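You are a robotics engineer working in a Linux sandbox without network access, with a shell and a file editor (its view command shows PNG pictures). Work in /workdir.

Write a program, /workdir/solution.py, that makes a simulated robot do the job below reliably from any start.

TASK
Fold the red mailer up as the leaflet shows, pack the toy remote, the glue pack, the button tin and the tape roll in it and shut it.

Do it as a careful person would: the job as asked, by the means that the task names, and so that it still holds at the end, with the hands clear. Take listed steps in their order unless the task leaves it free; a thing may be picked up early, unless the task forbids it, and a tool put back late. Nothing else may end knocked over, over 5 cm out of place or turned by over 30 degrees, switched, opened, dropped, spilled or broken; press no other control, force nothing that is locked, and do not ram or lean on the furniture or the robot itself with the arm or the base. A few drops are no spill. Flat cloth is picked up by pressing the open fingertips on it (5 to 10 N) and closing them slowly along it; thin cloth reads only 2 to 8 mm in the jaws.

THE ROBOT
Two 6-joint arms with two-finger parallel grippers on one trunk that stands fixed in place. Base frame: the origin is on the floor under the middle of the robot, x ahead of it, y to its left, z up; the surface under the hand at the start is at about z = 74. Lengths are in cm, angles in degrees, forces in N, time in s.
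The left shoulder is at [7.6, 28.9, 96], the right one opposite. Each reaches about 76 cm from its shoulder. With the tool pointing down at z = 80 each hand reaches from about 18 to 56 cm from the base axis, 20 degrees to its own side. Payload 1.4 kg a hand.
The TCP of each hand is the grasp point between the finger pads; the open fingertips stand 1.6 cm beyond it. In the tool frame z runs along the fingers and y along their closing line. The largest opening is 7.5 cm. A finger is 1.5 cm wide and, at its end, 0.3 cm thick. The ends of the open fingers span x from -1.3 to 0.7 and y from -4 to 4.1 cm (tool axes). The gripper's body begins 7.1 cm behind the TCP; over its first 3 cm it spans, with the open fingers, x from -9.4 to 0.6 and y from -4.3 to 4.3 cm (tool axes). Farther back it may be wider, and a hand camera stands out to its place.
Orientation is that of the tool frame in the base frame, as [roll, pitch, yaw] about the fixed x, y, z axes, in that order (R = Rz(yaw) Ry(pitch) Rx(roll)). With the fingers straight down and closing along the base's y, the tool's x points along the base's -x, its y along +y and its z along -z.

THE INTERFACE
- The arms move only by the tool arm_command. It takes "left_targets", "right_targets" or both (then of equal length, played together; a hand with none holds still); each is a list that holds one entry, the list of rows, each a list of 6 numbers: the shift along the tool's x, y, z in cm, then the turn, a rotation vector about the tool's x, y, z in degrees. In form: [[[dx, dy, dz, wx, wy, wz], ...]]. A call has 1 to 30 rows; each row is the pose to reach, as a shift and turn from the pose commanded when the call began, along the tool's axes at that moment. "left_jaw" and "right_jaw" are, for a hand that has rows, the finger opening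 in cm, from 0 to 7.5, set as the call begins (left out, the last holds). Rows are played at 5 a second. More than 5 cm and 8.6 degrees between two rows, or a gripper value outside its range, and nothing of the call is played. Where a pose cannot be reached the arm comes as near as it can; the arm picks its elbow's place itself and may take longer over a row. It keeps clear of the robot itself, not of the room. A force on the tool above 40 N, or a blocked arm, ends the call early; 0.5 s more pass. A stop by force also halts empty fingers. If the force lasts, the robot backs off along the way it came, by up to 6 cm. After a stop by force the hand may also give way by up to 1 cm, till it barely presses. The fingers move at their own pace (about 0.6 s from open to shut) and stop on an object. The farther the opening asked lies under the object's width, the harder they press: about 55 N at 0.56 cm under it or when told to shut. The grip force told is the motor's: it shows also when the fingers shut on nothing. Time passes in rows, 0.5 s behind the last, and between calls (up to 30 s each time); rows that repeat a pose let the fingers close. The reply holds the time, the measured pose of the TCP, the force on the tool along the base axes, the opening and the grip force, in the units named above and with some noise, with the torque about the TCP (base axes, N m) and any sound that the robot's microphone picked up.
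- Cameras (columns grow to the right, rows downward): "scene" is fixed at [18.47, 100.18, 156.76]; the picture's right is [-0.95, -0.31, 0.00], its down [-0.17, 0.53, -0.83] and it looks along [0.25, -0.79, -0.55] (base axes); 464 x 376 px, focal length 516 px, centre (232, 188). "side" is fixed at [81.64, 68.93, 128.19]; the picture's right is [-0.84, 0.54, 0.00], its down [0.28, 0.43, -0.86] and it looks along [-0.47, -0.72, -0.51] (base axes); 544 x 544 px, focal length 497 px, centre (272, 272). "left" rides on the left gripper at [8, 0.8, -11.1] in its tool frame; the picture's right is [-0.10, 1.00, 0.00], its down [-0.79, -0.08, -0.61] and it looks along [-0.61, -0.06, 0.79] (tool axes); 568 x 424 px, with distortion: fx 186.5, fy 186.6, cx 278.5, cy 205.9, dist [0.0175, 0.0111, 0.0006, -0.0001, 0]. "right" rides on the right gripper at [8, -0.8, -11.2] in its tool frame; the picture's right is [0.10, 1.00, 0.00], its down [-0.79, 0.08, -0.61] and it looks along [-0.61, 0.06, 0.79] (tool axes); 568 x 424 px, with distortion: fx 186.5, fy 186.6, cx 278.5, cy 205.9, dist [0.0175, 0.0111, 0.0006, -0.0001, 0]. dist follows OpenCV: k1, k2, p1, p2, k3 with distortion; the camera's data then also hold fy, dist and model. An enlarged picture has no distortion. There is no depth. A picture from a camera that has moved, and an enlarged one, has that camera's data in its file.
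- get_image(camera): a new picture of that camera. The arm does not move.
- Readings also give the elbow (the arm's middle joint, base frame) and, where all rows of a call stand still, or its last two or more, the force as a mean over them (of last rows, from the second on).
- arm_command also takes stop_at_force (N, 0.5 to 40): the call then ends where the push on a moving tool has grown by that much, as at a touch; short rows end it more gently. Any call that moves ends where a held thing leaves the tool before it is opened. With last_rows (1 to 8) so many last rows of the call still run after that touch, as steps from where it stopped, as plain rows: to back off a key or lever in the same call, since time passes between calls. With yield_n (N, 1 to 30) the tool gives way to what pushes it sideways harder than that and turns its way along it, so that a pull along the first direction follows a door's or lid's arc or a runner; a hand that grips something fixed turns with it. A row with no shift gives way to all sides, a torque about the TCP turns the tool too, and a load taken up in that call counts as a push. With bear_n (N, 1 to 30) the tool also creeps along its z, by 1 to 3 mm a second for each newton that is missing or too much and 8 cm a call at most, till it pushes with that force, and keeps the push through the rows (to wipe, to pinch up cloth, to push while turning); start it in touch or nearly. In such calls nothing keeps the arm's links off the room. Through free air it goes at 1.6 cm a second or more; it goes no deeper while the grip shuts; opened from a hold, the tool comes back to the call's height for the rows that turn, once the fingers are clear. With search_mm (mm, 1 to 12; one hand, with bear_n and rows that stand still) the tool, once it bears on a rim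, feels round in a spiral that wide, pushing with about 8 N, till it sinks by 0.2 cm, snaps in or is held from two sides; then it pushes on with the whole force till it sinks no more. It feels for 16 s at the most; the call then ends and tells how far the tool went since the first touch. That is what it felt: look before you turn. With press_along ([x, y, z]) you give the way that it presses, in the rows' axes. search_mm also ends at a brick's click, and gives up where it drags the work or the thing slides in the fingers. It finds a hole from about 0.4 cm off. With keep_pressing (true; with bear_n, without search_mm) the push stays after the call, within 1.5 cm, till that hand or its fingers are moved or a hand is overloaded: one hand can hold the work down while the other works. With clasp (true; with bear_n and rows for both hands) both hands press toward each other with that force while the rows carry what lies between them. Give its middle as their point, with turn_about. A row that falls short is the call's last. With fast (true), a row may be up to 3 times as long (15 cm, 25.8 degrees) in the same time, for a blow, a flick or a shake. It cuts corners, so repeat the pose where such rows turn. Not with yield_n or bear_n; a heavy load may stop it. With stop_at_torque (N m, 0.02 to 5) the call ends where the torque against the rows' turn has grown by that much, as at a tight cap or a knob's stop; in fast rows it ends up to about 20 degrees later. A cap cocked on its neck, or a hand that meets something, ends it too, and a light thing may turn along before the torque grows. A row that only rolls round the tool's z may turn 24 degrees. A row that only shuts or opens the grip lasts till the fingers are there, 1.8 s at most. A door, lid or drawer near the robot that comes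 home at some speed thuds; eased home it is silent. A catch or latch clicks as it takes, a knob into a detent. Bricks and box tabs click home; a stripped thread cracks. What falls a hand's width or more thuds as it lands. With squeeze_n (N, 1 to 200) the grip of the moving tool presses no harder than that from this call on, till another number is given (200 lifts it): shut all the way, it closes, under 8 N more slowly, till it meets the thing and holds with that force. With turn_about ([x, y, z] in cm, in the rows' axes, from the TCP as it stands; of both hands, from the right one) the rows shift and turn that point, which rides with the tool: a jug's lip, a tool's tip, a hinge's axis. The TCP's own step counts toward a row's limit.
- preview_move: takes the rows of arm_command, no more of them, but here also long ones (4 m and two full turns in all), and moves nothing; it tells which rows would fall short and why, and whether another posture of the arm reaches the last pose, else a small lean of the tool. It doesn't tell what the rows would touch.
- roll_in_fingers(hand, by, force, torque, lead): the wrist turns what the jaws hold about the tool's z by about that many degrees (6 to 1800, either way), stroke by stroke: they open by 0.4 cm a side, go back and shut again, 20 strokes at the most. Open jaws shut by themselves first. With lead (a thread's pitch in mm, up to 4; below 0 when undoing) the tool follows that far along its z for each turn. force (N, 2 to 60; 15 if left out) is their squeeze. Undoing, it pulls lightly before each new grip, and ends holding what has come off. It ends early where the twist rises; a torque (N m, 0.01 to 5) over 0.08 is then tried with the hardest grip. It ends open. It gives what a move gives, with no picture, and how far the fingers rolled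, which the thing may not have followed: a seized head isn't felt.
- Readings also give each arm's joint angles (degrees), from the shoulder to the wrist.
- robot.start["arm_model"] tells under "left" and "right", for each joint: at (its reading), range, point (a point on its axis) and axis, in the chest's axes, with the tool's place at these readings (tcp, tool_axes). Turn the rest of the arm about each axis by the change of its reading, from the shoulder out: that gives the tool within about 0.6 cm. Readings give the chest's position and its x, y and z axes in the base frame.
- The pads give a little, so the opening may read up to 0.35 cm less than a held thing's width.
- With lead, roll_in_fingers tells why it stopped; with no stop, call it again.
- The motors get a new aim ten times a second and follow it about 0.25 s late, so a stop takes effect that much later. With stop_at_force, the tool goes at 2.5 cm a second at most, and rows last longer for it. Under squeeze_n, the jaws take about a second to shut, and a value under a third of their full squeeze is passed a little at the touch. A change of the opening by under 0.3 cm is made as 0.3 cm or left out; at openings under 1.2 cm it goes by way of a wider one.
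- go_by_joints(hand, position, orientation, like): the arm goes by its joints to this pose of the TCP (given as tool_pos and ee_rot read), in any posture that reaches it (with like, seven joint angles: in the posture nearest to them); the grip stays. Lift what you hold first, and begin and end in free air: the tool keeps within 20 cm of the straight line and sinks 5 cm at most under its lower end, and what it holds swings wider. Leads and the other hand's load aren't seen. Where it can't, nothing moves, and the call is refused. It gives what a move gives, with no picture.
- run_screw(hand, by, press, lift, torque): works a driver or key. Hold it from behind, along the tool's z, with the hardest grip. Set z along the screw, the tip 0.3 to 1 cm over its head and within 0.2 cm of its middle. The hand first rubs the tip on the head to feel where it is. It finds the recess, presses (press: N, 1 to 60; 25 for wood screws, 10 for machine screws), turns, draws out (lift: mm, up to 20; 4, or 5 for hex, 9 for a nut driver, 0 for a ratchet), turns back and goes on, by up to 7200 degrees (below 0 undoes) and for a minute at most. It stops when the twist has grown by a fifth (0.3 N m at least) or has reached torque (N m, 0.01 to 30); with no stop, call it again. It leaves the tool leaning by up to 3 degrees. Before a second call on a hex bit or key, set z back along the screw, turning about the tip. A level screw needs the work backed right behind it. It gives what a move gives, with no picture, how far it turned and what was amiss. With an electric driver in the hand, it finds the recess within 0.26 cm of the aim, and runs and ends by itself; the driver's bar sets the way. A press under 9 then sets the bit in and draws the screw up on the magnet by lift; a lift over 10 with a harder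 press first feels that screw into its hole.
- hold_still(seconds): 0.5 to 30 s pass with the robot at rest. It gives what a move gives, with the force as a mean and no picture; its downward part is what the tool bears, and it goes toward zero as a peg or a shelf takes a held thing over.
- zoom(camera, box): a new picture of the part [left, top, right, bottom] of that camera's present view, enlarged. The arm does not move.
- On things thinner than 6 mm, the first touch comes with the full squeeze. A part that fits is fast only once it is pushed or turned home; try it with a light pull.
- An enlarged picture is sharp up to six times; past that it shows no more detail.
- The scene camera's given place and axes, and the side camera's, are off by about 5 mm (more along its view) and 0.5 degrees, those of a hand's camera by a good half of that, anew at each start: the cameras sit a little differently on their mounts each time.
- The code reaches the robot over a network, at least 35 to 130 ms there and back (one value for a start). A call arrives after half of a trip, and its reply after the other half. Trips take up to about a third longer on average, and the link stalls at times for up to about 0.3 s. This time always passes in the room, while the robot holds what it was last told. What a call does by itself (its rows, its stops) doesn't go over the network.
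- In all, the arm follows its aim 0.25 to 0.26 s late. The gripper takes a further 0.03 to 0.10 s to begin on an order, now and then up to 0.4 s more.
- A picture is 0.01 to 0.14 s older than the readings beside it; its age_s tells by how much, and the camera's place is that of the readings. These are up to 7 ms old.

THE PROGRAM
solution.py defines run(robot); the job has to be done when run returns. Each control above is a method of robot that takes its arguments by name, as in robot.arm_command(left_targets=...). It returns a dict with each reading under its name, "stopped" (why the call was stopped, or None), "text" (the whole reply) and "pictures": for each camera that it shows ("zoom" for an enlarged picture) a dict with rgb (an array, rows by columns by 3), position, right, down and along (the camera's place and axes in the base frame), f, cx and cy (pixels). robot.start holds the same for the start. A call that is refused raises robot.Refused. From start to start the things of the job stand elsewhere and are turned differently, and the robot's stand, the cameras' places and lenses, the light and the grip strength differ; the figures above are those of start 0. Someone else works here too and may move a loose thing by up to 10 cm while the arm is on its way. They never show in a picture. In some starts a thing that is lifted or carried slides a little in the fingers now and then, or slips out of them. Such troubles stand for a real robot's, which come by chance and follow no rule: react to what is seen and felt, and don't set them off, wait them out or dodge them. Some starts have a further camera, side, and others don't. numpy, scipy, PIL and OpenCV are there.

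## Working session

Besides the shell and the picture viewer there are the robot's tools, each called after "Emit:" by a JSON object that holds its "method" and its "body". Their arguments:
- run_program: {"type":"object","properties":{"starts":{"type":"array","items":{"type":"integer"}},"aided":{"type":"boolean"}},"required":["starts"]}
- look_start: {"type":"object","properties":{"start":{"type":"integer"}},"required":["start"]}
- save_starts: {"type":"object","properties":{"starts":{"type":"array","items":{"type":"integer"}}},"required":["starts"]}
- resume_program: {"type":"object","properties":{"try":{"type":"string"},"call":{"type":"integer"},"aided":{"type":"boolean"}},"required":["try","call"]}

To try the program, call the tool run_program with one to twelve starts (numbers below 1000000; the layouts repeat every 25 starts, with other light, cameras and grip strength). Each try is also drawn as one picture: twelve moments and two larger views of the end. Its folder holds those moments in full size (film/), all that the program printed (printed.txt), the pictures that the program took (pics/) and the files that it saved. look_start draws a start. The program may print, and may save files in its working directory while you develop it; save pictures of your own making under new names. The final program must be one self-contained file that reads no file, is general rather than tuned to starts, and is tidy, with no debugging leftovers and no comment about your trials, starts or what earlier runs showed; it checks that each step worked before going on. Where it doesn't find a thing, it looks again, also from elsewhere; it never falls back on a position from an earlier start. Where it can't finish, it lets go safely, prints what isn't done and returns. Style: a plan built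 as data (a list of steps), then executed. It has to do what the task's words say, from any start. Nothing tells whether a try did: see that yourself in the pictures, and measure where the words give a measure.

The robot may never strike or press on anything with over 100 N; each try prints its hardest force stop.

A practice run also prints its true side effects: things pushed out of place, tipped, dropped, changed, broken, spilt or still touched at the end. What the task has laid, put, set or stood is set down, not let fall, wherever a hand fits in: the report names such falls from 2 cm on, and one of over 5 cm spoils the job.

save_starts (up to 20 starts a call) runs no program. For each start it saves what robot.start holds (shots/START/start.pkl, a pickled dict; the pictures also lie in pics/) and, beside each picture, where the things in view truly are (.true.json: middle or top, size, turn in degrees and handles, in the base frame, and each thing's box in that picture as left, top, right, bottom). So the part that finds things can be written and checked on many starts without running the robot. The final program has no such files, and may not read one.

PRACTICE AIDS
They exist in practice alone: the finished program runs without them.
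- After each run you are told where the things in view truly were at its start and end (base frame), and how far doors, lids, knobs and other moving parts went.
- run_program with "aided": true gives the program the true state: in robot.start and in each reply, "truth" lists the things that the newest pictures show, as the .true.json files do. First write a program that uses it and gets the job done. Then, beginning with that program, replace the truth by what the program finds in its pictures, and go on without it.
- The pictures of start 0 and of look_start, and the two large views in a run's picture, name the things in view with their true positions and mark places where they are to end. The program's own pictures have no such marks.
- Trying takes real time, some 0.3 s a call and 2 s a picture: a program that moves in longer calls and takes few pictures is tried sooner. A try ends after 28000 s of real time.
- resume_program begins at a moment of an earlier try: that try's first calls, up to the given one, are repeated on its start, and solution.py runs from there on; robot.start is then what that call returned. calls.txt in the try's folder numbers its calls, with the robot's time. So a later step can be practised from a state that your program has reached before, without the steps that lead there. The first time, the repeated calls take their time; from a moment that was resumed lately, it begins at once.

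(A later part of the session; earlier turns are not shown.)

```bash
cd /workdir && ls && wc -l src/*.py dev/*.py && cat src/a_geo.py src/b_box.py
```

```text
dev
dev_old_069
pics
runs
shots
solution.py
src
src_old_069
src_old_083
start0
tools
   104 src/a_geo.py
    49 src/b_box.py
   234 src/c_arm.py
   195 src/d_eye.py
   197 src/e_job.py
   385 src/f_fold.py
    67 src/h_pack.py
   120 src/i_shut.py
    31 src/y_plan.py
     8 dev/base.py
    69 dev/calfit.py
    24 dev/calmodel.py
   113 dev/dbg.py
    74 dev/dry.py
     2 dev/exp.py
     2 dev/exp_r.py
    15 dev/fric.py
    14 dev/grid.py
    54 dev/lib0.py
    62 dev/model.py
     4 dev/plan.py
    15 dev/q.py
    30 dev/rect.py
     8 dev/sub.py
    11 dev/t1.py
    20 dev/t2.py
    19 dev/t3.py
    13 dev/t4.py
    15 dev/t5.py
     8 dev/t6.py
    11 dev/top.py
    13 dev/top2.py
  1986 total
import cmath
import math
import re

import cv2
import numpy as np
from scipy.optimize import least_squares
from scipy.spatial.transform import Rotation

TABLE = 74.0
SIDES = ('left', 'right')
X, Y, Z = np.eye(3)


# ---------------------------------------------------------------- geometry

def unit(v):
    v = np.asarray(v, float)
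    return v / math.sqrt(v @ v)


def sin(degrees):
    return math.sin(math.radians(degrees))


def cos(degrees):
    return math.cos(math.radians(degrees))


def wrap(degrees, period=360):
    return (degrees + period / 2) % period - period / 2


def rot(axis, degrees):
    return cv2.Rodrigues(unit(axis) * math.radians(degrees))[0]


def rotvec(R):
    return np.degrees(Rotation.from_matrix(R).as_rotvec())


def pose(p, R=None):
    T = np.eye(4)
    T[:3, 3] = p
    if R is not None:
        T[:3, :3] = R
    return T


def about(point, axis, degrees):
    """The turn about a line."""
    R = rot(axis, degrees)
    return pose(point - R @ point, R)


def nudge(x):
    """The pose of a shift and a rotation vector in degrees."""
    return pose(x[:3], cv2.Rodrigues(np.radians(np.asarray(x[3:6], float)))[0])


def inv(T):
    return pose(-T[:3, :3].T @ T[:3, 3], T[:3, :3].T)


def at(T, p):
    return np.asarray(p, float) @ T[:3, :3].T + T[:3, 3]


def aim(z, x):
    """The orientation with this z axis and its x axis nearest to x."""
    z = unit(z)
    x = unit(np.asarray(x, float) - z * np.dot(z, x))
    return np.column_stack([x, np.cross(z, x), z])


def blend(A, B, s):
    turn = np.radians(rotvec(A[:3, :3].T @ B[:3, :3]))
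    return pose(A[:3, 3] + s * (B[:3, 3] - A[:3, 3]), A[:3, :3] @ cv2.Rodrigues(s * turn)[0])


def gap(A, B):
    """Distance and angle between two poses."""
    cosine = (np.trace(A[:3, :3].T @ B[:3, :3]) - 1) / 2
    return np.linalg.norm(A[:3, 3] - B[:3, 3]), math.degrees(math.acos(min(1, max(-1, cosine))))


def near(A, B, distance, angle):
    return all(np.less(gap(A, B), (distance, angle)))


def squared(columns):
    """The rotation matrix nearest to three rounded axes."""
    u, _, v = np.linalg.svd(np.column_stack(columns))
    return u @ v


def on_table(x, y, yaw):
    return pose([x, y, TABLE], rot(Z, yaw))


def heading(T):
    return math.degrees(math.atan2(T[1, 0], T[0, 0]))


# ---------------------------------------------------------------- the mailer
# Mailer frame: the origin lies under the middle of the floor, x points to the right side wall, y to the lid.

CARD = 0.3
STOPS = {'lid': 92, 'tuck': 116, 'back': 95}
# name: (parent, a point of the crease, the crease's axis, outline of the right half or of the right-hand flap)
MIDDLE_PANELS = {
    'floor': (None, None, None, [(10.8, -5.4), (10.8, 5.4)]),
    'front': ('floor', (0, -5.4), -X, [(0, -10.1), (0.55, -10.25), (0.92, -10.6), (1.06, -11.15), (10.5, -11.15), (10.5, -5.4)]),
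    'back': ('floor', (0, 5.4), X, [(10.5, 5.4), (10.5, 11.2)]),
    'lid': ('back', (0, 11.2), X, [(9.68, 11.2), (9.68, 21.67)]),
    'tuck': ('lid', (0, 21.67), X, [(9.2, 21.67), (9.2, 24.7), (8.95, 25.7), (8.2, 26.48), (7.2, 26.75)]),
}
FLAPS = {
    'front ear': ('front', (10.5, 0), -Y, [(10.5, -5.55), (10.5, -11), (12.9, -10.8), (15.35, -9.4), (15.35, -5.95), (15.05, -5.55)]),
    'back ear': ('back', (10.5, 0), -Y, [(10.5, 11), (10.5, 5.55), (15.05, 5.55), (15.35, 5.95), (15.35, 9.4), (12.9, 10.8)]),
    'outer': ('floor', (10.8, 0), -Y, [(10.8, 5.5), (10.8, -5.5), (16.63, -5.5), (16.63, 5.5)]),
    'top': ('outer', (16.63, 0), -Y, [(16.63, 5.13), (16.63, -5.13), (17.3, -5.1), (17.3, 5.1)]),
    'inner': ('top', (17.3, 0), -Y, [(17.3, 5.1), (17.3, -5.1), (22.7, -4.8), (22.7, 4.8)]),
    'wing': ('lid', (9.65, 0), -Y, [(9.68, 20.85), (9.68, 11.35), (10.6, 11.5), (11.6, 12.1), (12.6, 13.05), (13.6, 14.35),
                                   (14.5, 15.8), (14.5, 19.2)]),
}


def build_panels():
    """All panels as name: (parent, crease point, crease axis, anticlockwise outline), parents first."""
    panels = {}
    for name, (parent, point, axis, half) in MIDDLE_PANELS.items():
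        outline = half + [(-u, v) for u, v in half[::-1] if u]
        panels[name] = (parent, point and np.array([*point, CARD / 2]), axis, np.array(outline, float))
    for side, s in (('left', -1), ('right', 1)):
        for name, (parent, point, axis, outline) in FLAPS.items():
            parent = parent if parent in MIDDLE_PANELS else f'{side} {parent}'
            panels[f'{side} {name}'] = (parent, np.array([s * point[0], 0, CARD / 2]), s * axis, np.array(outline)[::s] * (s, 1))
    return panels


PANELS = build_panels()


def panel_poses(place, angles):
    """For each panel the pose that carries it from the flat blank to where it is folded to."""
    poses = {}
    for name, (parent, point, axis, _) in PANELS.items():
        angle = angles.get(name, 0)
        poses[name] = place if parent is None else poses[parent] @ about(point, axis, angle) if angle else poses[parent]
    return poses
```

```bash
cd /workdir && cat src/c_arm.py
```

```text
# ---------------------------------------------------------------- the arms

JOINTS = [0, 1, 3, 4, 5, 6]
PLAY = np.array([0.39, 0.36, 0.25, 0.55, 0.6, 0.65])          # degrees that friction holds a free joint back by
DRAG = np.array([0.1, 0.11, 0.12, 0.3, 1.0, 0.7])             # and more for each N m that its motor gives
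SAG = np.array([0, -0.015, -0.035, -0.1, -0.25, 0])           # degrees it trails by for each N m of the arm's weight
LEAD = np.array([0, 0, 0, 0.45, 0.45, 0.45])                  # rows by which a joint follows later than the shoulder
GIVE = np.degrees(1 / np.array([80, 80, 80, 10, 10, 10.]))     # degrees a joint gives for each N m
FLEX = 0.1 * GIVE                                             # the give that the readings do not show
TIP = np.array([0, 0, 1.6])                                   # between the fingertips, tool frame
FREE = np.zeros(6)                                            # a push: force (N) and moment about TIP (N cm), base axes
USUAL_ERRORS = np.r_[np.zeros(6), 0, 0.09, 0, 0.7, 1.2, 0, np.zeros(12)]


class Failed(Exception):
    """A step did not work."""


def need(condition, complaint):
    if not condition:
        raise Failed(complaint)


def read_pose(reply, side):
    return pose(reply[side + '_tool_pos'], Rotation.from_euler('xyz', reply[side + '_ee_rot'], degrees=True).as_matrix())


def camera_pose(picture):
    return pose(picture['position'], squared([picture['right'], picture['down'], picture['along']]))


class Linkage:
    """Forward and inverse kinematics of one arm, from the model that the robot gives."""

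    def __init__(self, start, side):
        model, chest = start['arm_model'][side], np.array(start['chest position'])
        self.q0 = np.array(model['at'])[JOINTS]
        self.range = np.array(model['range'])[JOINTS]
        self.point = np.array(model['point'])[JOINTS] + chest
        self.axis = np.array([unit(model['axis'][i]) for i in JOINTS])
        self.tool = pose(np.array(model['tcp']) + chest, squared(model['tool_axes']))
        wrist = self.point[5] + self.axis[5] * (self.axis[5] @ (self.point[4] - self.point[5]))
        self.wrist = at(inv(self.tool), wrist)
        self.roll = self.tool[:3, :3].T @ self.axis[5]
        self.normal = self.axis[1] * np.sign(self.axis[1] @ np.cross(Z, self.point[1] - self.point[0]))
        out = np.cross(self.normal, Z)
        self.azimuth = math.atan2(out[1], out[0])
        plane = [complex((p - self.point[0]) @ out, p[2]) for p in (*self.point[1:4], wrist)]
        self.shoulder, self.links = plane[0], np.diff(plane)
        self.hand = cmath.phase(complex(self.axis[5] @ out, self.axis[5][2]))
        self.swing = math.acos(self.axis[5] @ self.normal)
        self.signs = np.sign([self.axis[0][2], *(self.axis[1:4] @ self.normal), -np.cross(self.axis[4], self.axis[5]) @ self.normal])

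    def forward(self, q):
        """The tool's pose, and a point and the direction of each joint's axis."""
        R, shift, points, axes = np.eye(3), np.zeros(3), [], []
        for axis, point, angle in zip(self.axis, self.point, np.radians(q - self.q0)):
            points.append(R @ point + shift)
            axes.append(R @ axis)
            R = R @ cv2.Rodrigues(axis * angle)[0]
            shift = points[-1] - R @ point
        return pose(shift, R) @ self.tool, np.array(points), np.array(axes)

    def inverse(self, T):
        """Joint angles for a pose, and the margin (degrees) to the nearest limit, below zero if out of reach."""
        wrist, roll = at(T, self.wrist) - self.point[0] * (1, 1, 0), T[:3, :3] @ self.roll
        azimuth = math.atan2(wrist[1], wrist[0])
        c, s = math.cos(azimuth), math.sin(azimuth)
        pitch = self.hand - cmath.phase(complex(roll[0] * c + roll[1] * s, roll[2]))
        upper, fore, last = self.links
        span = complex(wrist[0] * c + wrist[1] * s, wrist[2]) - last * cmath.exp(-1j * pitch) - self.shoulder
        cosine = (abs(span) ** 2 - abs(upper) ** 2 - abs(fore) ** 2) / (2 * abs(upper) * abs(fore))
        elbow = cmath.phase(fore / upper) + math.acos(min(0.985, max(-1, cosine)))
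        lift = cmath.phase((upper + fore * cmath.exp(-1j * elbow)) / span)
        swing = math.acos(min(1, max(-1, roll[1] * c - roll[0] * s))) - self.swing
        turns = np.array([azimuth - self.azimuth, lift, elbow, pitch - lift - elbow, swing])
        R = cv2.Rodrigues(Z * turns[0])[0] @ cv2.Rodrigues(self.normal * pitch)[0]
        R = R @ cv2.Rodrigues(self.axis[4] * self.signs[4] * swing)[0]
        rest = R.T @ T[:3, :3] @ self.tool[:3, :3].T
        spin = math.atan2(np.array([rest[2, 1] - rest[1, 2], rest[0, 2] - rest[2, 0], rest[1, 0] - rest[0, 1]]) @ self.axis[5],
                          np.trace(rest) - 1)
        q = wrap(self.q0 + np.degrees(np.append(turns * self.signs, spin)))
        return q, min(np.min(q - self.range[:, 0]), np.min(self.range[:, 1] - q), 100 * (0.985 - cosine))


def joint_torques(points, axes, where, force):
    """Torque (N m) on each joint from a force at a place."""
    arm = where - points
    return (axes[:, 0] * (arm[:, 1] * force[2] - arm[:, 2] * force[1]) + axes[:, 1] * (arm[:, 2] * force[0] - arm[:, 0] * force[2])
            + axes[:, 2] * (arm[:, 0] * force[1] - arm[:, 1] * force[0])) / 100


def weight_torques(T, points, axes):
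    """Torque on each joint from the arm's own weight."""
    masses = (((points[1] + points[2]) / 2, 1.2, 1), ((points[2] + points[3]) / 2, 0.9, 2), (points[4], 0.8, 3),
              (at(T, [-4.4, 0, -9]), 0.7, 5))
    return sum(joint_torques(points, axes, centre, -9.8 * mass * Z) * (np.arange(6) <= last) for centre, mass, last in masses)


def body_room(T):
    """How far the hand's camera and wrist stay from the robot's trunk, and from the posts under its shoulders."""
    x, y, z = at(T, [(10, 1.9, -13.4), (10, -1.9, -13.4), (10, 1.9, -10.6), (10, -1.9, -10.6), (-4.4, 0, -19.7)]).T
    return np.maximum(x - 16.8, z - 86.3).min(), np.hypot(x - 6, abs(y) - 30).min() - 5.5


class Arm(Linkage):
    """One arm: its readings, what it was last told, and how its true pose departs from the readings."""

    def __init__(self, start, side):
        super().__init__(start, side)
        self.side, self.sign = side, 1 if side == 'right' else -1
        self.errors = USUAL_ERRORS                            # joint offsets, joint flex, camera mount, arm mount
        self.read_in(start)
        self.mount = inv(self.read) @ camera_pose(start['pictures'][side])
        self.heading, self.play, self.told = np.zeros(6), 2 * PLAY, self.read
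        self.goal, self.push, self.planned = self.now(), FREE, self.q

    def read_in(self, reply):
        self.q = np.array(reply[self.side + '_joint angles'])[JOINTS]
        self.read = read_pose(reply, self.side)
        self.width = reply[self.side + '_gripper_width']

    def true_pose(self, q, errors, load=0):
        """Where the tool is at these joint readings, under a load given as joint torques."""
        bent = q + errors[:6] + errors[6:12] * weight_torques(*self.forward(q)) + FLEX * load
        middle = pose([42, 0, TABLE])
        return middle @ nudge(errors[18:]) @ inv(middle) @ self.forward(bent)[0]

    def load(self):
        """Torque on each joint from what the tool touches, as far as it exceeds the joint's friction."""
        lag = self.inverse(self.read)[0] - self.inverse(self.told)[0]
        return (lag - np.clip(lag, -self.play, self.play)) / GIVE

    def now(self):
        return self.true_pose(self.q, self.errors, self.load()) @ inv(self.forward(self.q)[0]) @ self.read

    def solve(self, goal, push=FREE):
        """Joint readings at which the tool is truly at goal while it pushes, the torques of that push, and the margin."""
        q, margin = self.inverse(goal)
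        for _ in range(2):
            T, points, axes = self.forward(q)
            torques = joint_torques(points, axes, at(T, TIP), push[:3]) + axes @ push[3:] / 100
            q, margin = self.inverse(T @ inv(self.true_pose(q, self.errors, -torques)) @ goal)
        return q, torques, margin

    def orders(self, aims):
        """The poses to tell for a run of aims, with the slow wrist joints led ahead."""
        aimed, q = np.array(aims).transpose(1, 0, 2)
        aimed = aimed + LEAD * np.diff(q, axis=0, append=q[-1:])
        poses = [self.forward(row)[0] for row in np.clip(aimed, self.range[:, 0] + 2.5, self.range[:, 1] - 2.5)]
        return [pose(max(0, 0.5 - body_room(T)[0]) * unit(X + Z) * 1.4) @ T for T in poses]


class Rig:
    """Moves the arms to true poses, making up for friction, sag and the give of the joints."""

    def __init__(self, robot):
        self.robot = robot
        self.arms = {side: Arm(robot.start, side) for side in SIDES}
        self.clicks, self.in_step = 0, True

    def call(self, name, **arguments):
        reply = getattr(self.robot, name)(**arguments)
        if 'left_tool_pos' in reply:
            for arm in self.arms.values():
                arm.read_in(reply)
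        self.clicks += reply['text'].count('click')
        return reply

    def wait(self, seconds):
        self.call('hold_still', seconds=seconds)

    def move(self, paths, jaws=None, step=3.0, turn=7.0, hold=0, **options):
        """Plays paths {side: [pose or (pose, push)]} together and eases into their ends."""
        legs = {}
        for side, path in paths.items():
            arm, path = self.arms[side], path if isinstance(path, list) else [path]
            legs[side] = [(arm.goal, arm.push)] + [p if isinstance(p, tuple) else (p, FREE) for p in path]
            if not arm.push.any():
                arm.planned = arm.q
        count = max(map(len, legs.values()))
        legs = {side: path + path[-1:] * (count - len(path)) for side, path in legs.items()}
        rows = {side: [] for side in paths}
        for i in range(count - 1):
            sizes = np.array([(*gap(path[i][0], path[i + 1][0]), np.linalg.norm((path[i][1] - path[i + 1][1])[:3]))
                              for path in legs.values()])
            parts = max(1, math.ceil((sizes / (step, turn, 5)).max() - 1e-6))
            shares = list(np.arange(1, parts + 1) / parts)
            if i == count - 2 and (sizes[:, :2] / parts > (0.7, 2.5)).any():
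                shares[-1:] = 1 - 0.4 / parts, 1 - 0.1 / parts, 1
            for side, path in legs.items():
                (A, a), (B, b) = path[i:i + 2]
                rows[side] += [self.row(self.arms[side], blend(A, B, s), a + s * (b - a)) for s in shares]
        for side, width in (jaws or {}).items():
            options[side + '_jaw'] = float(width)
        self.play({side: self.arms[side].orders(aims + aims[-1:] * hold) for side, aims in rows.items()}, options)

    def row(self, arm, goal, push):
        """The joint readings to aim at so that the arm comes to goal and pushes there, and those it will then have."""
        q, torques, arm.margin = arm.solve(goal, push)
        arm.heading = np.clip(arm.heading + (q - arm.planned) / 0.15, -1, 1)
        weight = weight_torques(*arm.forward(q))
        arm.goal, arm.push, arm.planned, arm.play = goal, push, q, PLAY + DRAG * abs(torques - weight)
        return q + GIVE * torques + arm.play * arm.heading + SAG * weight, q

    def play(self, poses, options):
        rows = {side: [self.arms[side].told] for side in poses}
        for targets in zip(*poses.values()):
            sizes = [gap(done[-1], target) for done, target in zip(rows.values(), targets)]
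            parts = max(1, math.ceil((np.array(sizes) / (4.8, 8.4)).max()))
            for done, target in zip(rows.values(), targets):
                done += [blend(done[-1], target, s) for s in np.arange(1, parts + 1) / parts]
        count = len(next(iter(rows.values())))
        for first in range(1, count, 30):
            arguments = dict(options)
            for side, path in rows.items():
                arm = self.arms[side]
                shifts = [inv(arm.told) @ T for T in path[first:first + 30]]
                arguments[side + '_targets'] = [[[*D[:3, 3].tolist(), *rotvec(D[:3, :3]).tolist()] for D in shifts]]
                arm.told = path[first:first + 30][-1]
            reply = self.call('arm_command', **arguments)
            short = 'out of reach' in reply['text']
            if reply['stopped'] and 'left the tool' in reply['text'] and not short:
                row = min(first + int(re.search(r'row (\d+)', reply['text'])[1]) - 1, count - 1)
                rest = {side: rows[side][row:] if side in rows else [arm.told] * (count - row) for side, arm in self.arms.items()}
                for arm in self.arms.values():
                    arm.told = arm.read
                return self.play(rest, options)
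            if reply['stopped'] or short:
                for arm in map(self.arms.get, SIDES if reply['stopped'] else rows):
                    arm.told = arm.read
                    arm.goal, arm.push, arm.planned = arm.now(), FREE, arm.q
                self.in_step = bool(reply['stopped'])
                raise Failed('an arm was stopped on its way')
```

```bash
cd /workdir && cat src/f_fold.py
```

```text
# ---------------------------------------------------------------- folding the tray
# Panels and points are named as for the right hand.

SIDE_WALL = {'front ear': 90, 'back ear': 90, 'outer': 90, 'top': 82, 'inner': 98}
SPRUNG_WALL = {'outer': 50, 'top': 47, 'inner': 62}


def panel(name, **angles):
    """The pose of a panel in the mailer's frame at these angles of the folds."""
    def full(name):
        return name if name in MIDDLE_PANELS else 'right ' + name.replace('_', ' ')

    return panel_poses(np.eye(4), {full(key): angle for key, angle in angles.items()})[full(name)]


def spring(angle):
    """The moment (N cm) that holds a long crease when it is first bent to this angle."""
    return min(0.55 * angle + 5, 1.1 * angle)


def withdrawn(target, distance):
    return target[0] @ pose(-distance * Z)


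def pinch(job, side, target, what, **options):
    """Shuts the fingers on one layer of card."""
    job.move({side: target}, {side: 0}, hold=3, **options)
    need(0.1 < job.arms[side].width < 0.9, f'the {side} hand missed the {what}')


def on_floor(job, side, height=CARD, force=0, brace=(0, 0)):
    """The shut fingers on the floor panel, braced against the other hand's push."""
    return job.target(side, (-1, -3.5, height), 0, 38, -8, push=(-brace[0], -brace[1], -force))


def pin_floor(job, side):
    if job.holder != 'floor':
        job.move({side: [on_floor(job, side, 9), on_floor(job, side, 1.5)]}, {side: 0})
        job.move({side: [on_floor(job, side), on_floor(job, side, force=20)]}, step=1)
        job.holder = 'floor'


def overhangs(job):
    """Whether the front wall reaches over the table's edge, where a finger gets under it as it lies."""
    return not room_at(job, at(job.place, [(u, -9.2, 0) for u in (-5, 0, 5)])).any()


def lift_ear(job, side):
    """Catches the cut edge of the front ear with one fingertip and bends the ear up, so that a finger fits under it."""
    helper, ear, opening, edge, length = OTHER[side], side + ' front ear', 4.5, 15.35, 4.85

    def finger(u, z, inward=0, down=0):
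        return job.target(side, (u, -7.4, z), 0, 15, -3, (0, -opening / 2, 1.6), (-inward, 0, -down))

    def arc(angle, force):
        return finger(edge - length + length * cos(angle), length * sin(angle), force * cos(angle), force * sin(angle) / 2)

    def pinned(brace=0):
        return on_floor(job, helper, force=20, brace=(brace, 0))

    if overhangs(job):
        return
    job.move({side: finger(edge + 3, 8)}, {side: opening})
    pin_floor(job, helper)
    for force in (4, 3.5, 4.5, 3, 5, 4):
        job.locate()
        job.move({side: finger(edge + 1.2, 1)})
        job.move({side: [finger(edge + 0.85, 0), finger(edge + 0.75, 0, 0, 1.5), finger(edge, 0, 2, 1.5), finger(edge, 0, force, 1.5),
                         finger(edge, 0, force, 1)], helper: [pinned()] * 3 + [pinned(force / 2)]}, step=0.4, hold=1)
        job.move({side: [arc(angle, force) for angle in (1, 2.5, 5, 9, 14, 20, 26, 32)]}, hold=1)
        job.angles[ear] = 16
        job.locate(ear)
        job.move({side: [arc(28, 0.5 * force), arc(26, 0), finger(edge + 1.5, 2.5), finger(edge + 3, 6)],
                  helper: [pinned(force / 3), pinned()]}, step=0.8)
        job.angles[ear] = 10 if job.angles[ear] > 22 else 0
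        if job.angles[ear]:
            return
    raise Failed('the ear stays flat')


def lift_front(job, side):
    """Pinches the lifted ear and bends the front wall up by it, so that a finger fits under the wall."""
    ear = side + ' front ear'

    def scoop(u, z, force=0):
        return job.target(side, (u, -8.2, z), 0, 36, -5, (0, -1.3, 1.6), (-force, 0, -force))

    def held(wall, angle, share=0):
        T, moment = panel('front_ear', front=wall, front_ear=angle), share * spring(wall) / 2
        return job.aimed(side, at(T, (12.7, -8.2, CARD / 2)), T[:3, :3] @ -X, T[:3, :3] @ -Y,
                         push=moment / 2.8 * np.array([0, sin(wall), cos(wall)]), moment=-moment * X)

    if job.angles.get('front', 0) > 10 or overhangs(job):
        return
    pin_floor(job, OTHER[side])
    job.move({side: [scoop(18.5, 6), scoop(16.9, 1.8)]}, {side: 2.6})
    job.move({side: [scoop(16.6, 1.5), scoop(16.2, 0.2), scoop(15.6, 0.2, 1), scoop(14.9, 0.2, 1)]}, step=0.4)
    job.move({side: [scoop(14.2, 0.7), held(0, 50)]}, step=0.6)
    pinch(job, side, held(0, 50), 'ear')
    job.move({side: [held(wall, 50 + wall / 2.2, 1) for wall in np.linspace(0, 35, 7)]}, hold=3)
    job.move({side: [held(25, 55, 0.5), held(15, 45), held(15, 35)]})
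    job.move({side: [held(15, 35)] * 2 + [withdrawn(held(15, 35), 4), job.target(side, (16, -9, 8), 45, 36, 15)]}, {side: 2.6})
    job.angles.update({'front': 15, ear: 33})
    job.locate('front')
    need(job.angles['front'] > 8, 'the front wall stays flat')


def on_wall(job, side, angle=89, press=0, moment=0, up=0, brace=(0, 0)):
    """The hand that holds the front wall at an angle, and with it presses the mailer on the table."""
    u, tilt, radius = job.grip[side]
    point = (u, -5.4 - radius * cos(angle), CARD / 2 + radius * sin(angle) + up)
    return job.target(side, point, 90, tilt, 90 - angle, (0.6, 0, 1.6), (-brace[0], brace[1], -press), (-moment, 0, 0))


def scoop_front(job, side):
    """Gets one finger under the front wall, lifts it and shuts on it."""
    helper, pitch = OTHER[side], 30

    def finger(v, z, opening, push=(0, 0), u=5.5):
        return job.target(side, (u, v, z), 90, 44, pitch, (0.6, opening / 2, 1.6), (0, *push))

    def under(angle, opening, depth, share=1):
        across, along = share * 0.75 * spring(angle) / 5.75, share * np.interp(angle, (20, 45), (2.2, 0))
        return finger(-5.4 - 5.75 * cos(angle) + depth * sin(pitch), 5.75 * sin(angle) - depth * cos(pitch), opening,
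                      (across * sin(angle) + along * cos(angle), across * cos(angle) - along * sin(angle)))

    pin_floor(job, helper)
    job.move({side: [finger(-10.5, 8, 4, u=12), finger(-11.5, 6, 4), finger(-12.2, 3, 4)]}, {side: 4})
    for _ in range(3):
        angle = job.angles.get('front', 0)
        depth, opening = (2.55, 2.8) if angle > 27 else (2.2, 5.5) if overhangs(job) else ((5.75 * sin(angle) - 0.5) / cos(pitch), 4)
        low = min(0.5, 5.75 * sin(angle) - depth * cos(pitch))
        job.move({side: [finger(-12.2, 2.2, opening), finger(-11.9, low, opening), under(angle, opening, depth, 0)]}, {side: opening}, step=0.7)
        job.move({side: [under(lifted, opening, depth) for lifted in np.linspace(angle + 3, 60 if angle > 27 else 68, 6)],
                  helper: on_floor(job, helper, force=20, brace=(0, 3))}, step=0.6, hold=3)
        if angle > 27:
            break
        job.move({side: [under(45, opening, depth, 0.6), under(30, opening, depth, 0.2), under(24, opening, depth, 0), finger(-12.2, 2.2, opening)],
                  helper: on_floor(job, helper, force=20)}, step=0.7)
        job.angles['front'] = 36
        job.locate('front')
    job.grip[side] = (5.5, 44, 3.2)
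    pinch(job, side, on_wall(job, side, 60, 3, 35), 'front wall', step=0.6)
    job.move({helper: [on_floor(job, helper), on_floor(job, helper, 11), job.parked(helper)], side: on_wall(job, side, 60, 8, 35)})
    job.holder = side


def stand_front(job, side):
    """Bends the front wall well past upright, so that it springs back to stand by itself."""
    if job.angles.get('front', 0) < 55:
        scoop_front(job, side)
    else:
        hold_wall(job, side)
    top = max(angle for angle in range(90, 146) if angle == 90 or job.arms[side].solve(on_wall(job, side, angle)[0])[2] > 1)
    job.move({side: [on_wall(job, side, angle, 12, spring(angle) + 12 * 3.2 * cos(angle)) for angle in np.linspace(70, top, 6)]})
    job.wait(12)
    job.move({side: [on_wall(job, side, angle, 8, 1.3 * (angle - 84)) for angle in (top - 16, 105, 85)]})
    job.move({side: on_wall(job, side, 85)}, {side: 2.5}, hold=2)
    job.angles.update({'front': 83, side + ' front ear': 3})
    job.locate('front')
    need(job.angles['front'] > 72, 'the front wall does not stand')
    job.move({side: on_wall(job, side, 85)}, hold=1)
    pinch(job, side, on_wall(job, side, 85), 'front wall')
    job.move({side: on_wall(job, side, 88, 8)})
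    job.angles['front'] = 88


def hold_wall(job, side, press=8, moment=0):
    """Has this hand hold the front wall, and the other one let go of it."""
    if job.holder != side:
        job.grip[side], angle = (7, 38, 3.2), job.angles['front']
        job.move({side: [on_wall(job, side, angle, up=9), on_wall(job, side, angle, up=4)]}, {side: 3})
        job.move({side: on_wall(job, side, angle)}, step=1.5)
        pinch(job, side, on_wall(job, side, angle), 'front wall')
        release_wall(job)
    job.move({side: on_wall(job, side, 89, press, moment)})
    job.holder, job.angles['front'] = side, 89


def release_wall(job):
    side, job.holder = job.holder, None
    if side in SIDES:
        job.move({side: on_wall(job, side)})
        job.move({side: [on_wall(job, side)] * 2 + [on_wall(job, side, up=5), on_wall(job, side, up=9),
                                                    job.target(side, (16, -6, 14), 70, 30, 8), job.parked(side)]}, {side: 3})


def fold_front_ear(job, side):
    """Pinches the front ear and bends it far enough to spring back square."""
    ear = side + ' front ear'

    def held(angle, height=2.3, moment=0):
        T = panel('front_ear', front=88, front_ear=angle)
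        return job.aimed(side, at(T, (14.3, -5.4 - height, CARD / 2)), T[:3, :3] @ (0.2, 1, 0), T[:3, :3] @ -X, moment=moment * Z)

    hold_wall(job, OTHER[side])
    job.locate(ear)
    start = job.angles[ear] + 11
    job.move({side: held(start, 11)}, {side: 4.5})
    job.move({side: held(start)}, step=2)
    pinch(job, side, held(start), 'front ear')
    job.move({side: [held(angle, moment=angle / 18) for angle in np.linspace(start, 157, 9)]}, turn=8, hold=5)
    kept = job.arms[side].width > 0.1
    job.move({side: [held(angle) for angle in np.linspace(157, 88, 5)]}, turn=8)
    job.move({side: [held(88), held(88), held(88, 11), job.target(side, (18, 1, 12), 0, 25, 5)]}, {side: 3.5})
    job.angles[ear] = 86 if kept else 45
    job.locate()
    need(kept, 'the front ear slipped out of the fingers')


def fold_back_ear(job, side):
    """While the other hand lifts the blank, slips the shut fingers under the back ear; then turns the ear over."""
    helper, ear = OTHER[side], side + ' back ear'

    def under(angle, radius=3.4):
        force = min(angle, 150) / 60
        return job.target(side, at(panel('back_ear', back_ear=angle), (10.5 + radius, 7.4, -CARD)), 0, np.interp(angle, (15, 120), (40, 5)), 8,
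                          push=(-force * sin(angle), 0, force * cos(angle)))

    hold_wall(job, helper)
    job.move({side: [job.target(side, (17.5, 7.4, 11), 0, 30, 8), job.target(side, (17.5, 7.4, 2), 0, 40, 8)],
              helper: [on_wall(job, helper, 86), on_wall(job, helper, 84, up=3)]}, {side: 0})
    job.move({side: [job.target(side, (16.8, 7.4, 0.7), 0, 40, 8), under(15)]}, step=0.8)
    job.move({helper: [on_wall(job, helper, 84), on_wall(job, helper, 92, 10, 15)]}, step=1)
    job.move({side: [under(angle) for angle in np.linspace(15, 163, 11)]}, step=1, turn=4, hold=5)
    job.move({side: [under(140), under(115), under(90), under(75), under(75, 9)]}, step=1.5)
    job.park(side)
    job.angles.update({ear: 86, 'front': 91})
    job.locate(ear)
    need(job.angles[ear] > 55, 'the back ear springs back too far')
    job.angles[ear] = 87


def on_strip(job, side, u, z, tilt, outward=0, down=0):
    """The fingers at the middle of the strip that makes the side wall."""
    return job.target(side, (u, -0.5, z), 0, tilt, np.interp(u, (14, 19), (33, 0)), push=(outward, 0, -down))


def loosen_strip(job, side):
    """While the other hand lifts the blank, gets under the side strip and bends it up, so that its end stays off the table."""
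    helper, outer = OTHER[side], side + ' outer'

    def path(*rows):
        return [on_strip(job, side, *row) for row in rows]

    hold_wall(job, helper)
    job.move({side: path((24.5, 11, 40), (24.5, 2, 40)), helper: [on_wall(job, helper, 86), on_wall(job, helper, 84, up=4)]}, {side: 0})
    job.move({side: path((23.5, 1.2, 40), (21.3, 1.1, 40))}, step=0.8)
    job.move({helper: [on_wall(job, helper, 84), on_wall(job, helper, 90, 12, 10)]}, step=1)
    job.move({side: path((20.3, 3, 40, -0.3, -1), (19, 4.6, 40, -0.6, -1), (18.3, 5.3, 40, -0.8, -1))}, step=0.8, hold=2)
    job.angles.update({'front': 90, outer: 18, side + ' top': 24, side + ' inner': 14})
    job.locate(outer)
    lifted = job.angles[outer] > 2
    job.move({side: path((19, 4, 40), (20.5, 2.2, 40), (21.5, 1.1, 40), (24.5, 1.6, 40), (25, 9, 35))}, step=1.2)
    job.park(side)
    job.angles.update({outer: 5 * lifted, side + ' top': 7 * lifted, side + ' inner': 0})
    need(lifted, 'the side strip stays flat')


def recentre(job):
    """Carries the mailer by its front wall back to its place if it has crept away."""
    side = job.holder
    job.locate()
    if not near(job.place, job.home, 0.7, 2):
        lifted = on_wall(job, side, 86, up=1.5)
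        job.place = blend(job.place, job.home, 1.15)
        job.move({side: [lifted, on_wall(job, side, 86, up=1.5), on_wall(job, side, 86), on_wall(job, side, 89, 8)]}, step=0.6, turn=2)
        job.locate()


def on_back_ear(job, side, angle, pitch, press=0, moment=0, brace=0, out=0):
    """The hand that holds the back wall at an angle by its folded ear."""
    _, v, z = at(panel('back', back=angle), (0, 8.1, 2.65)) + out * np.array([0, -sin(pitch), cos(pitch)])
    return job.target(side, (10.5, v, z), 0, 0, pitch, push=(-brace, 0, -press), moment=(moment + press * (v - 5.4), 0, 0))


def take_back_ear(job, side, angle, pitch):
    job.move({side: [on_back_ear(job, side, angle, pitch + 14, out=9), on_back_ear(job, side, angle, pitch + 4, out=4)]}, {side: 3})
    job.move({side: on_back_ear(job, side, angle, pitch)}, step=1.5)
    pinch(job, side, on_back_ear(job, side, angle, pitch), 'back ear')


def turn_back(job, side, start, end, pitch):
    job.move({side: [on_back_ear(job, side, angle, pitch + angle - start, 8 + angle / 22, 0.6 * spring(angle))
                     for angle in np.linspace(start, end, 8)]}, hold=3)
    job.angles['back'] = end


def raise_back(job, side):
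    """One hand turns the back wall half up by its ear, the other takes over and holds it upright."""
    helper = OTHER[side]
    hold_wall(job, helper)
    take_back_ear(job, side, 0, 2)
    turn_back(job, side, 0, 41, 2)
    release_wall(job)
    job.loose |= {'lid', 'tuck'}
    job.locate('back')
    take_back_ear(job, helper, 41, -4)
    job.move({helper: on_back_ear(job, helper, 41, -4, 8, 17), side: on_back_ear(job, side, 41, 43)})
    job.move({side: [on_back_ear(job, side, 41, 43, out=out) for out in (0, 0, 5)] + [job.target(side, (18, -2, 12), 0, 20, 20), job.parked(side)]}, {side: 3})
    turn_back(job, helper, 41, 88, -4)
    job.holder = 'back'
    job.locate('back')
    need(job.angles['back'] > 78, 'the back wall is not upright')


def steadying(job, side, brace=0):
    """The hand that keeps the tray still while the other closes a side."""
    if job.holder == 'back':
        return on_back_ear(job, side, 88, 43, 12, 32, brace)
    return on_wall(job, side, 89, 12, 8, brace=(brace, 0))


def roll_strip(job, side):
    """Pushes the side strip up and rolls it over the ears with one finger; ends with a finger on each side of the wall."""
    helper = OTHER[side]

    def path(*rows):
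        return [on_strip(job, side, *row) for row in rows]

    if job.angles.get(side + ' outer', 0) < 30:
        job.move({side: path((25, 9, 35), (24.3, 2, 40), (23.4, 0.7, 40), (21.3, 0.7, 40)), helper: steadying(job, helper)},
                 {side: 0}, step=2)
        job.move({side: path((19.5, 3.8, 40, -0.5, -1), (16.6, 6.5, 35, -1.3, -0.9), (13.6, 7.8, 22, -1.5, -0.5), (11.2, 8.4, 8, -1.5)),
                  helper: steadying(job, helper, 1)}, step=0.8, turn=5)
        job.move({side: path((11, 8.4, 4, -1.5))}, {side: 3}, hold=2)
        job.move({side: path((10.3, 7.5, 4, -1.5, 2), (9.9, 6.5, 4, -1.5, 4), (9.9, 5.7, 4, -1.5, 8), (9.9, 5.3, 4, -1.5, 8),
                             (9.9, 4, 0, 0.5, 4))}, step=0.1)
    else:
        job.move({side: path((17, 12, 33), (13, 6.2, 33)), helper: steadying(job, helper)}, {side: 7.5}, step=2)
        job.move({side: path((9.5, 7, 36), (8, 7.3, 38, -1.5)), helper: steadying(job, helper, 1)}, step=0.8)
        job.move({side: path((10.1, 6.2, 42, -1.5))}, {side: 2.2}, step=0.8, hold=2)
        job.move({side: path((10, 5.4, 22, -1.5, 3), (10, 4.2, 0, -0.5, 4))}, step=0.1, turn=2)
    job.move({side: path((9.9, 2.2, 0, 1.5, 2.5))}, step=0.2, hold=2)


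def close_side(job, side):
    """Rolls the side wall in, pinches its two layers together and draws the inner one down until its tabs click into the floor."""
    helper, arm, clicks = OTHER[side], job.arms[side], job.clicks

    def wall(z, down=0, u=10.45):
        return job.target(side, (u, -0.5, z), 0, 0, 33, push=(0, down / 5, -down))

    roll_strip(job, side)
    for force in (20, 24, 28, 28):
        job.move({side: wall(2), helper: steadying(job, helper)}, {side: 0}, step=0.25, hold=8, squeeze_n=6)
        caught = arm.width < 1.03
        if not caught:
            job.move({side: wall(2)}, {side: 0}, hold=5, squeeze_n=200)
        force = 16 if caught else force
        job.move({side: [wall(1.8, 0.7 * force), wall(1, force), wall(1.4, 4), wall(1.5)]}, step=0.15, hold=1)
        found = arm.sign * at(inv(job.place) @ arm.now(), TIP)[0]
        job.move({side: wall(1.5, u=found)}, {side: 3}, hold=2, squeeze_n=200)
        if caught or job.clicks > clicks:
            break
    job.move({side: wall(8.5, u=found)}, step=2)
    for u in found + np.array([-0.1, -0.35, 0.15]):
        if caught and job.clicks == clicks:
            job.move({side: wall(8.5, u=u)}, {side: 0}, hold=2)
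            job.move({side: [wall(6.3, u=u), wall(6.15, 4, u), wall(6.1, 11, u)]}, step=0.7, hold=3)
            job.move({side: [wall(6.2, u=u), wall(9, u=u)]}, step=1)
    job.move({side: [job.target(side, (17, -3, 12), 0, 12, 25), job.parked(side)]})
    seated = job.clicks > clicks
    job.angles.update({f'{side} {name}': angle for name, angle in (SIDE_WALL if seated or caught else SPRUNG_WALL).items()})
    need(seated, 'the tabs of the side wall did not click home')
    job.angles.update(front=88, back=88)
    job.locate()


def leave_back(job, side):
    """This hand takes the front wall, and the other lets go of the back ear."""
    helper = OTHER[side]
    job.holder = None
    hold_wall(job, side, 12, 8)
    job.move({helper: on_back_ear(job, helper, 88, 43)})
    job.move({helper: [on_back_ear(job, helper, 88, 43, out=out) for out in (0, 0, 6)] + [job.target(helper, (19, -2, 12), 0, 20, 25), job.parked(helper)]}, {helper: 3})
    job.locate()


def finish_tray(job):
    release_wall(job)
    job.angles.update(front=90, back=90)
    job.loose -= {'front', 'back'}
    job.locate()
```

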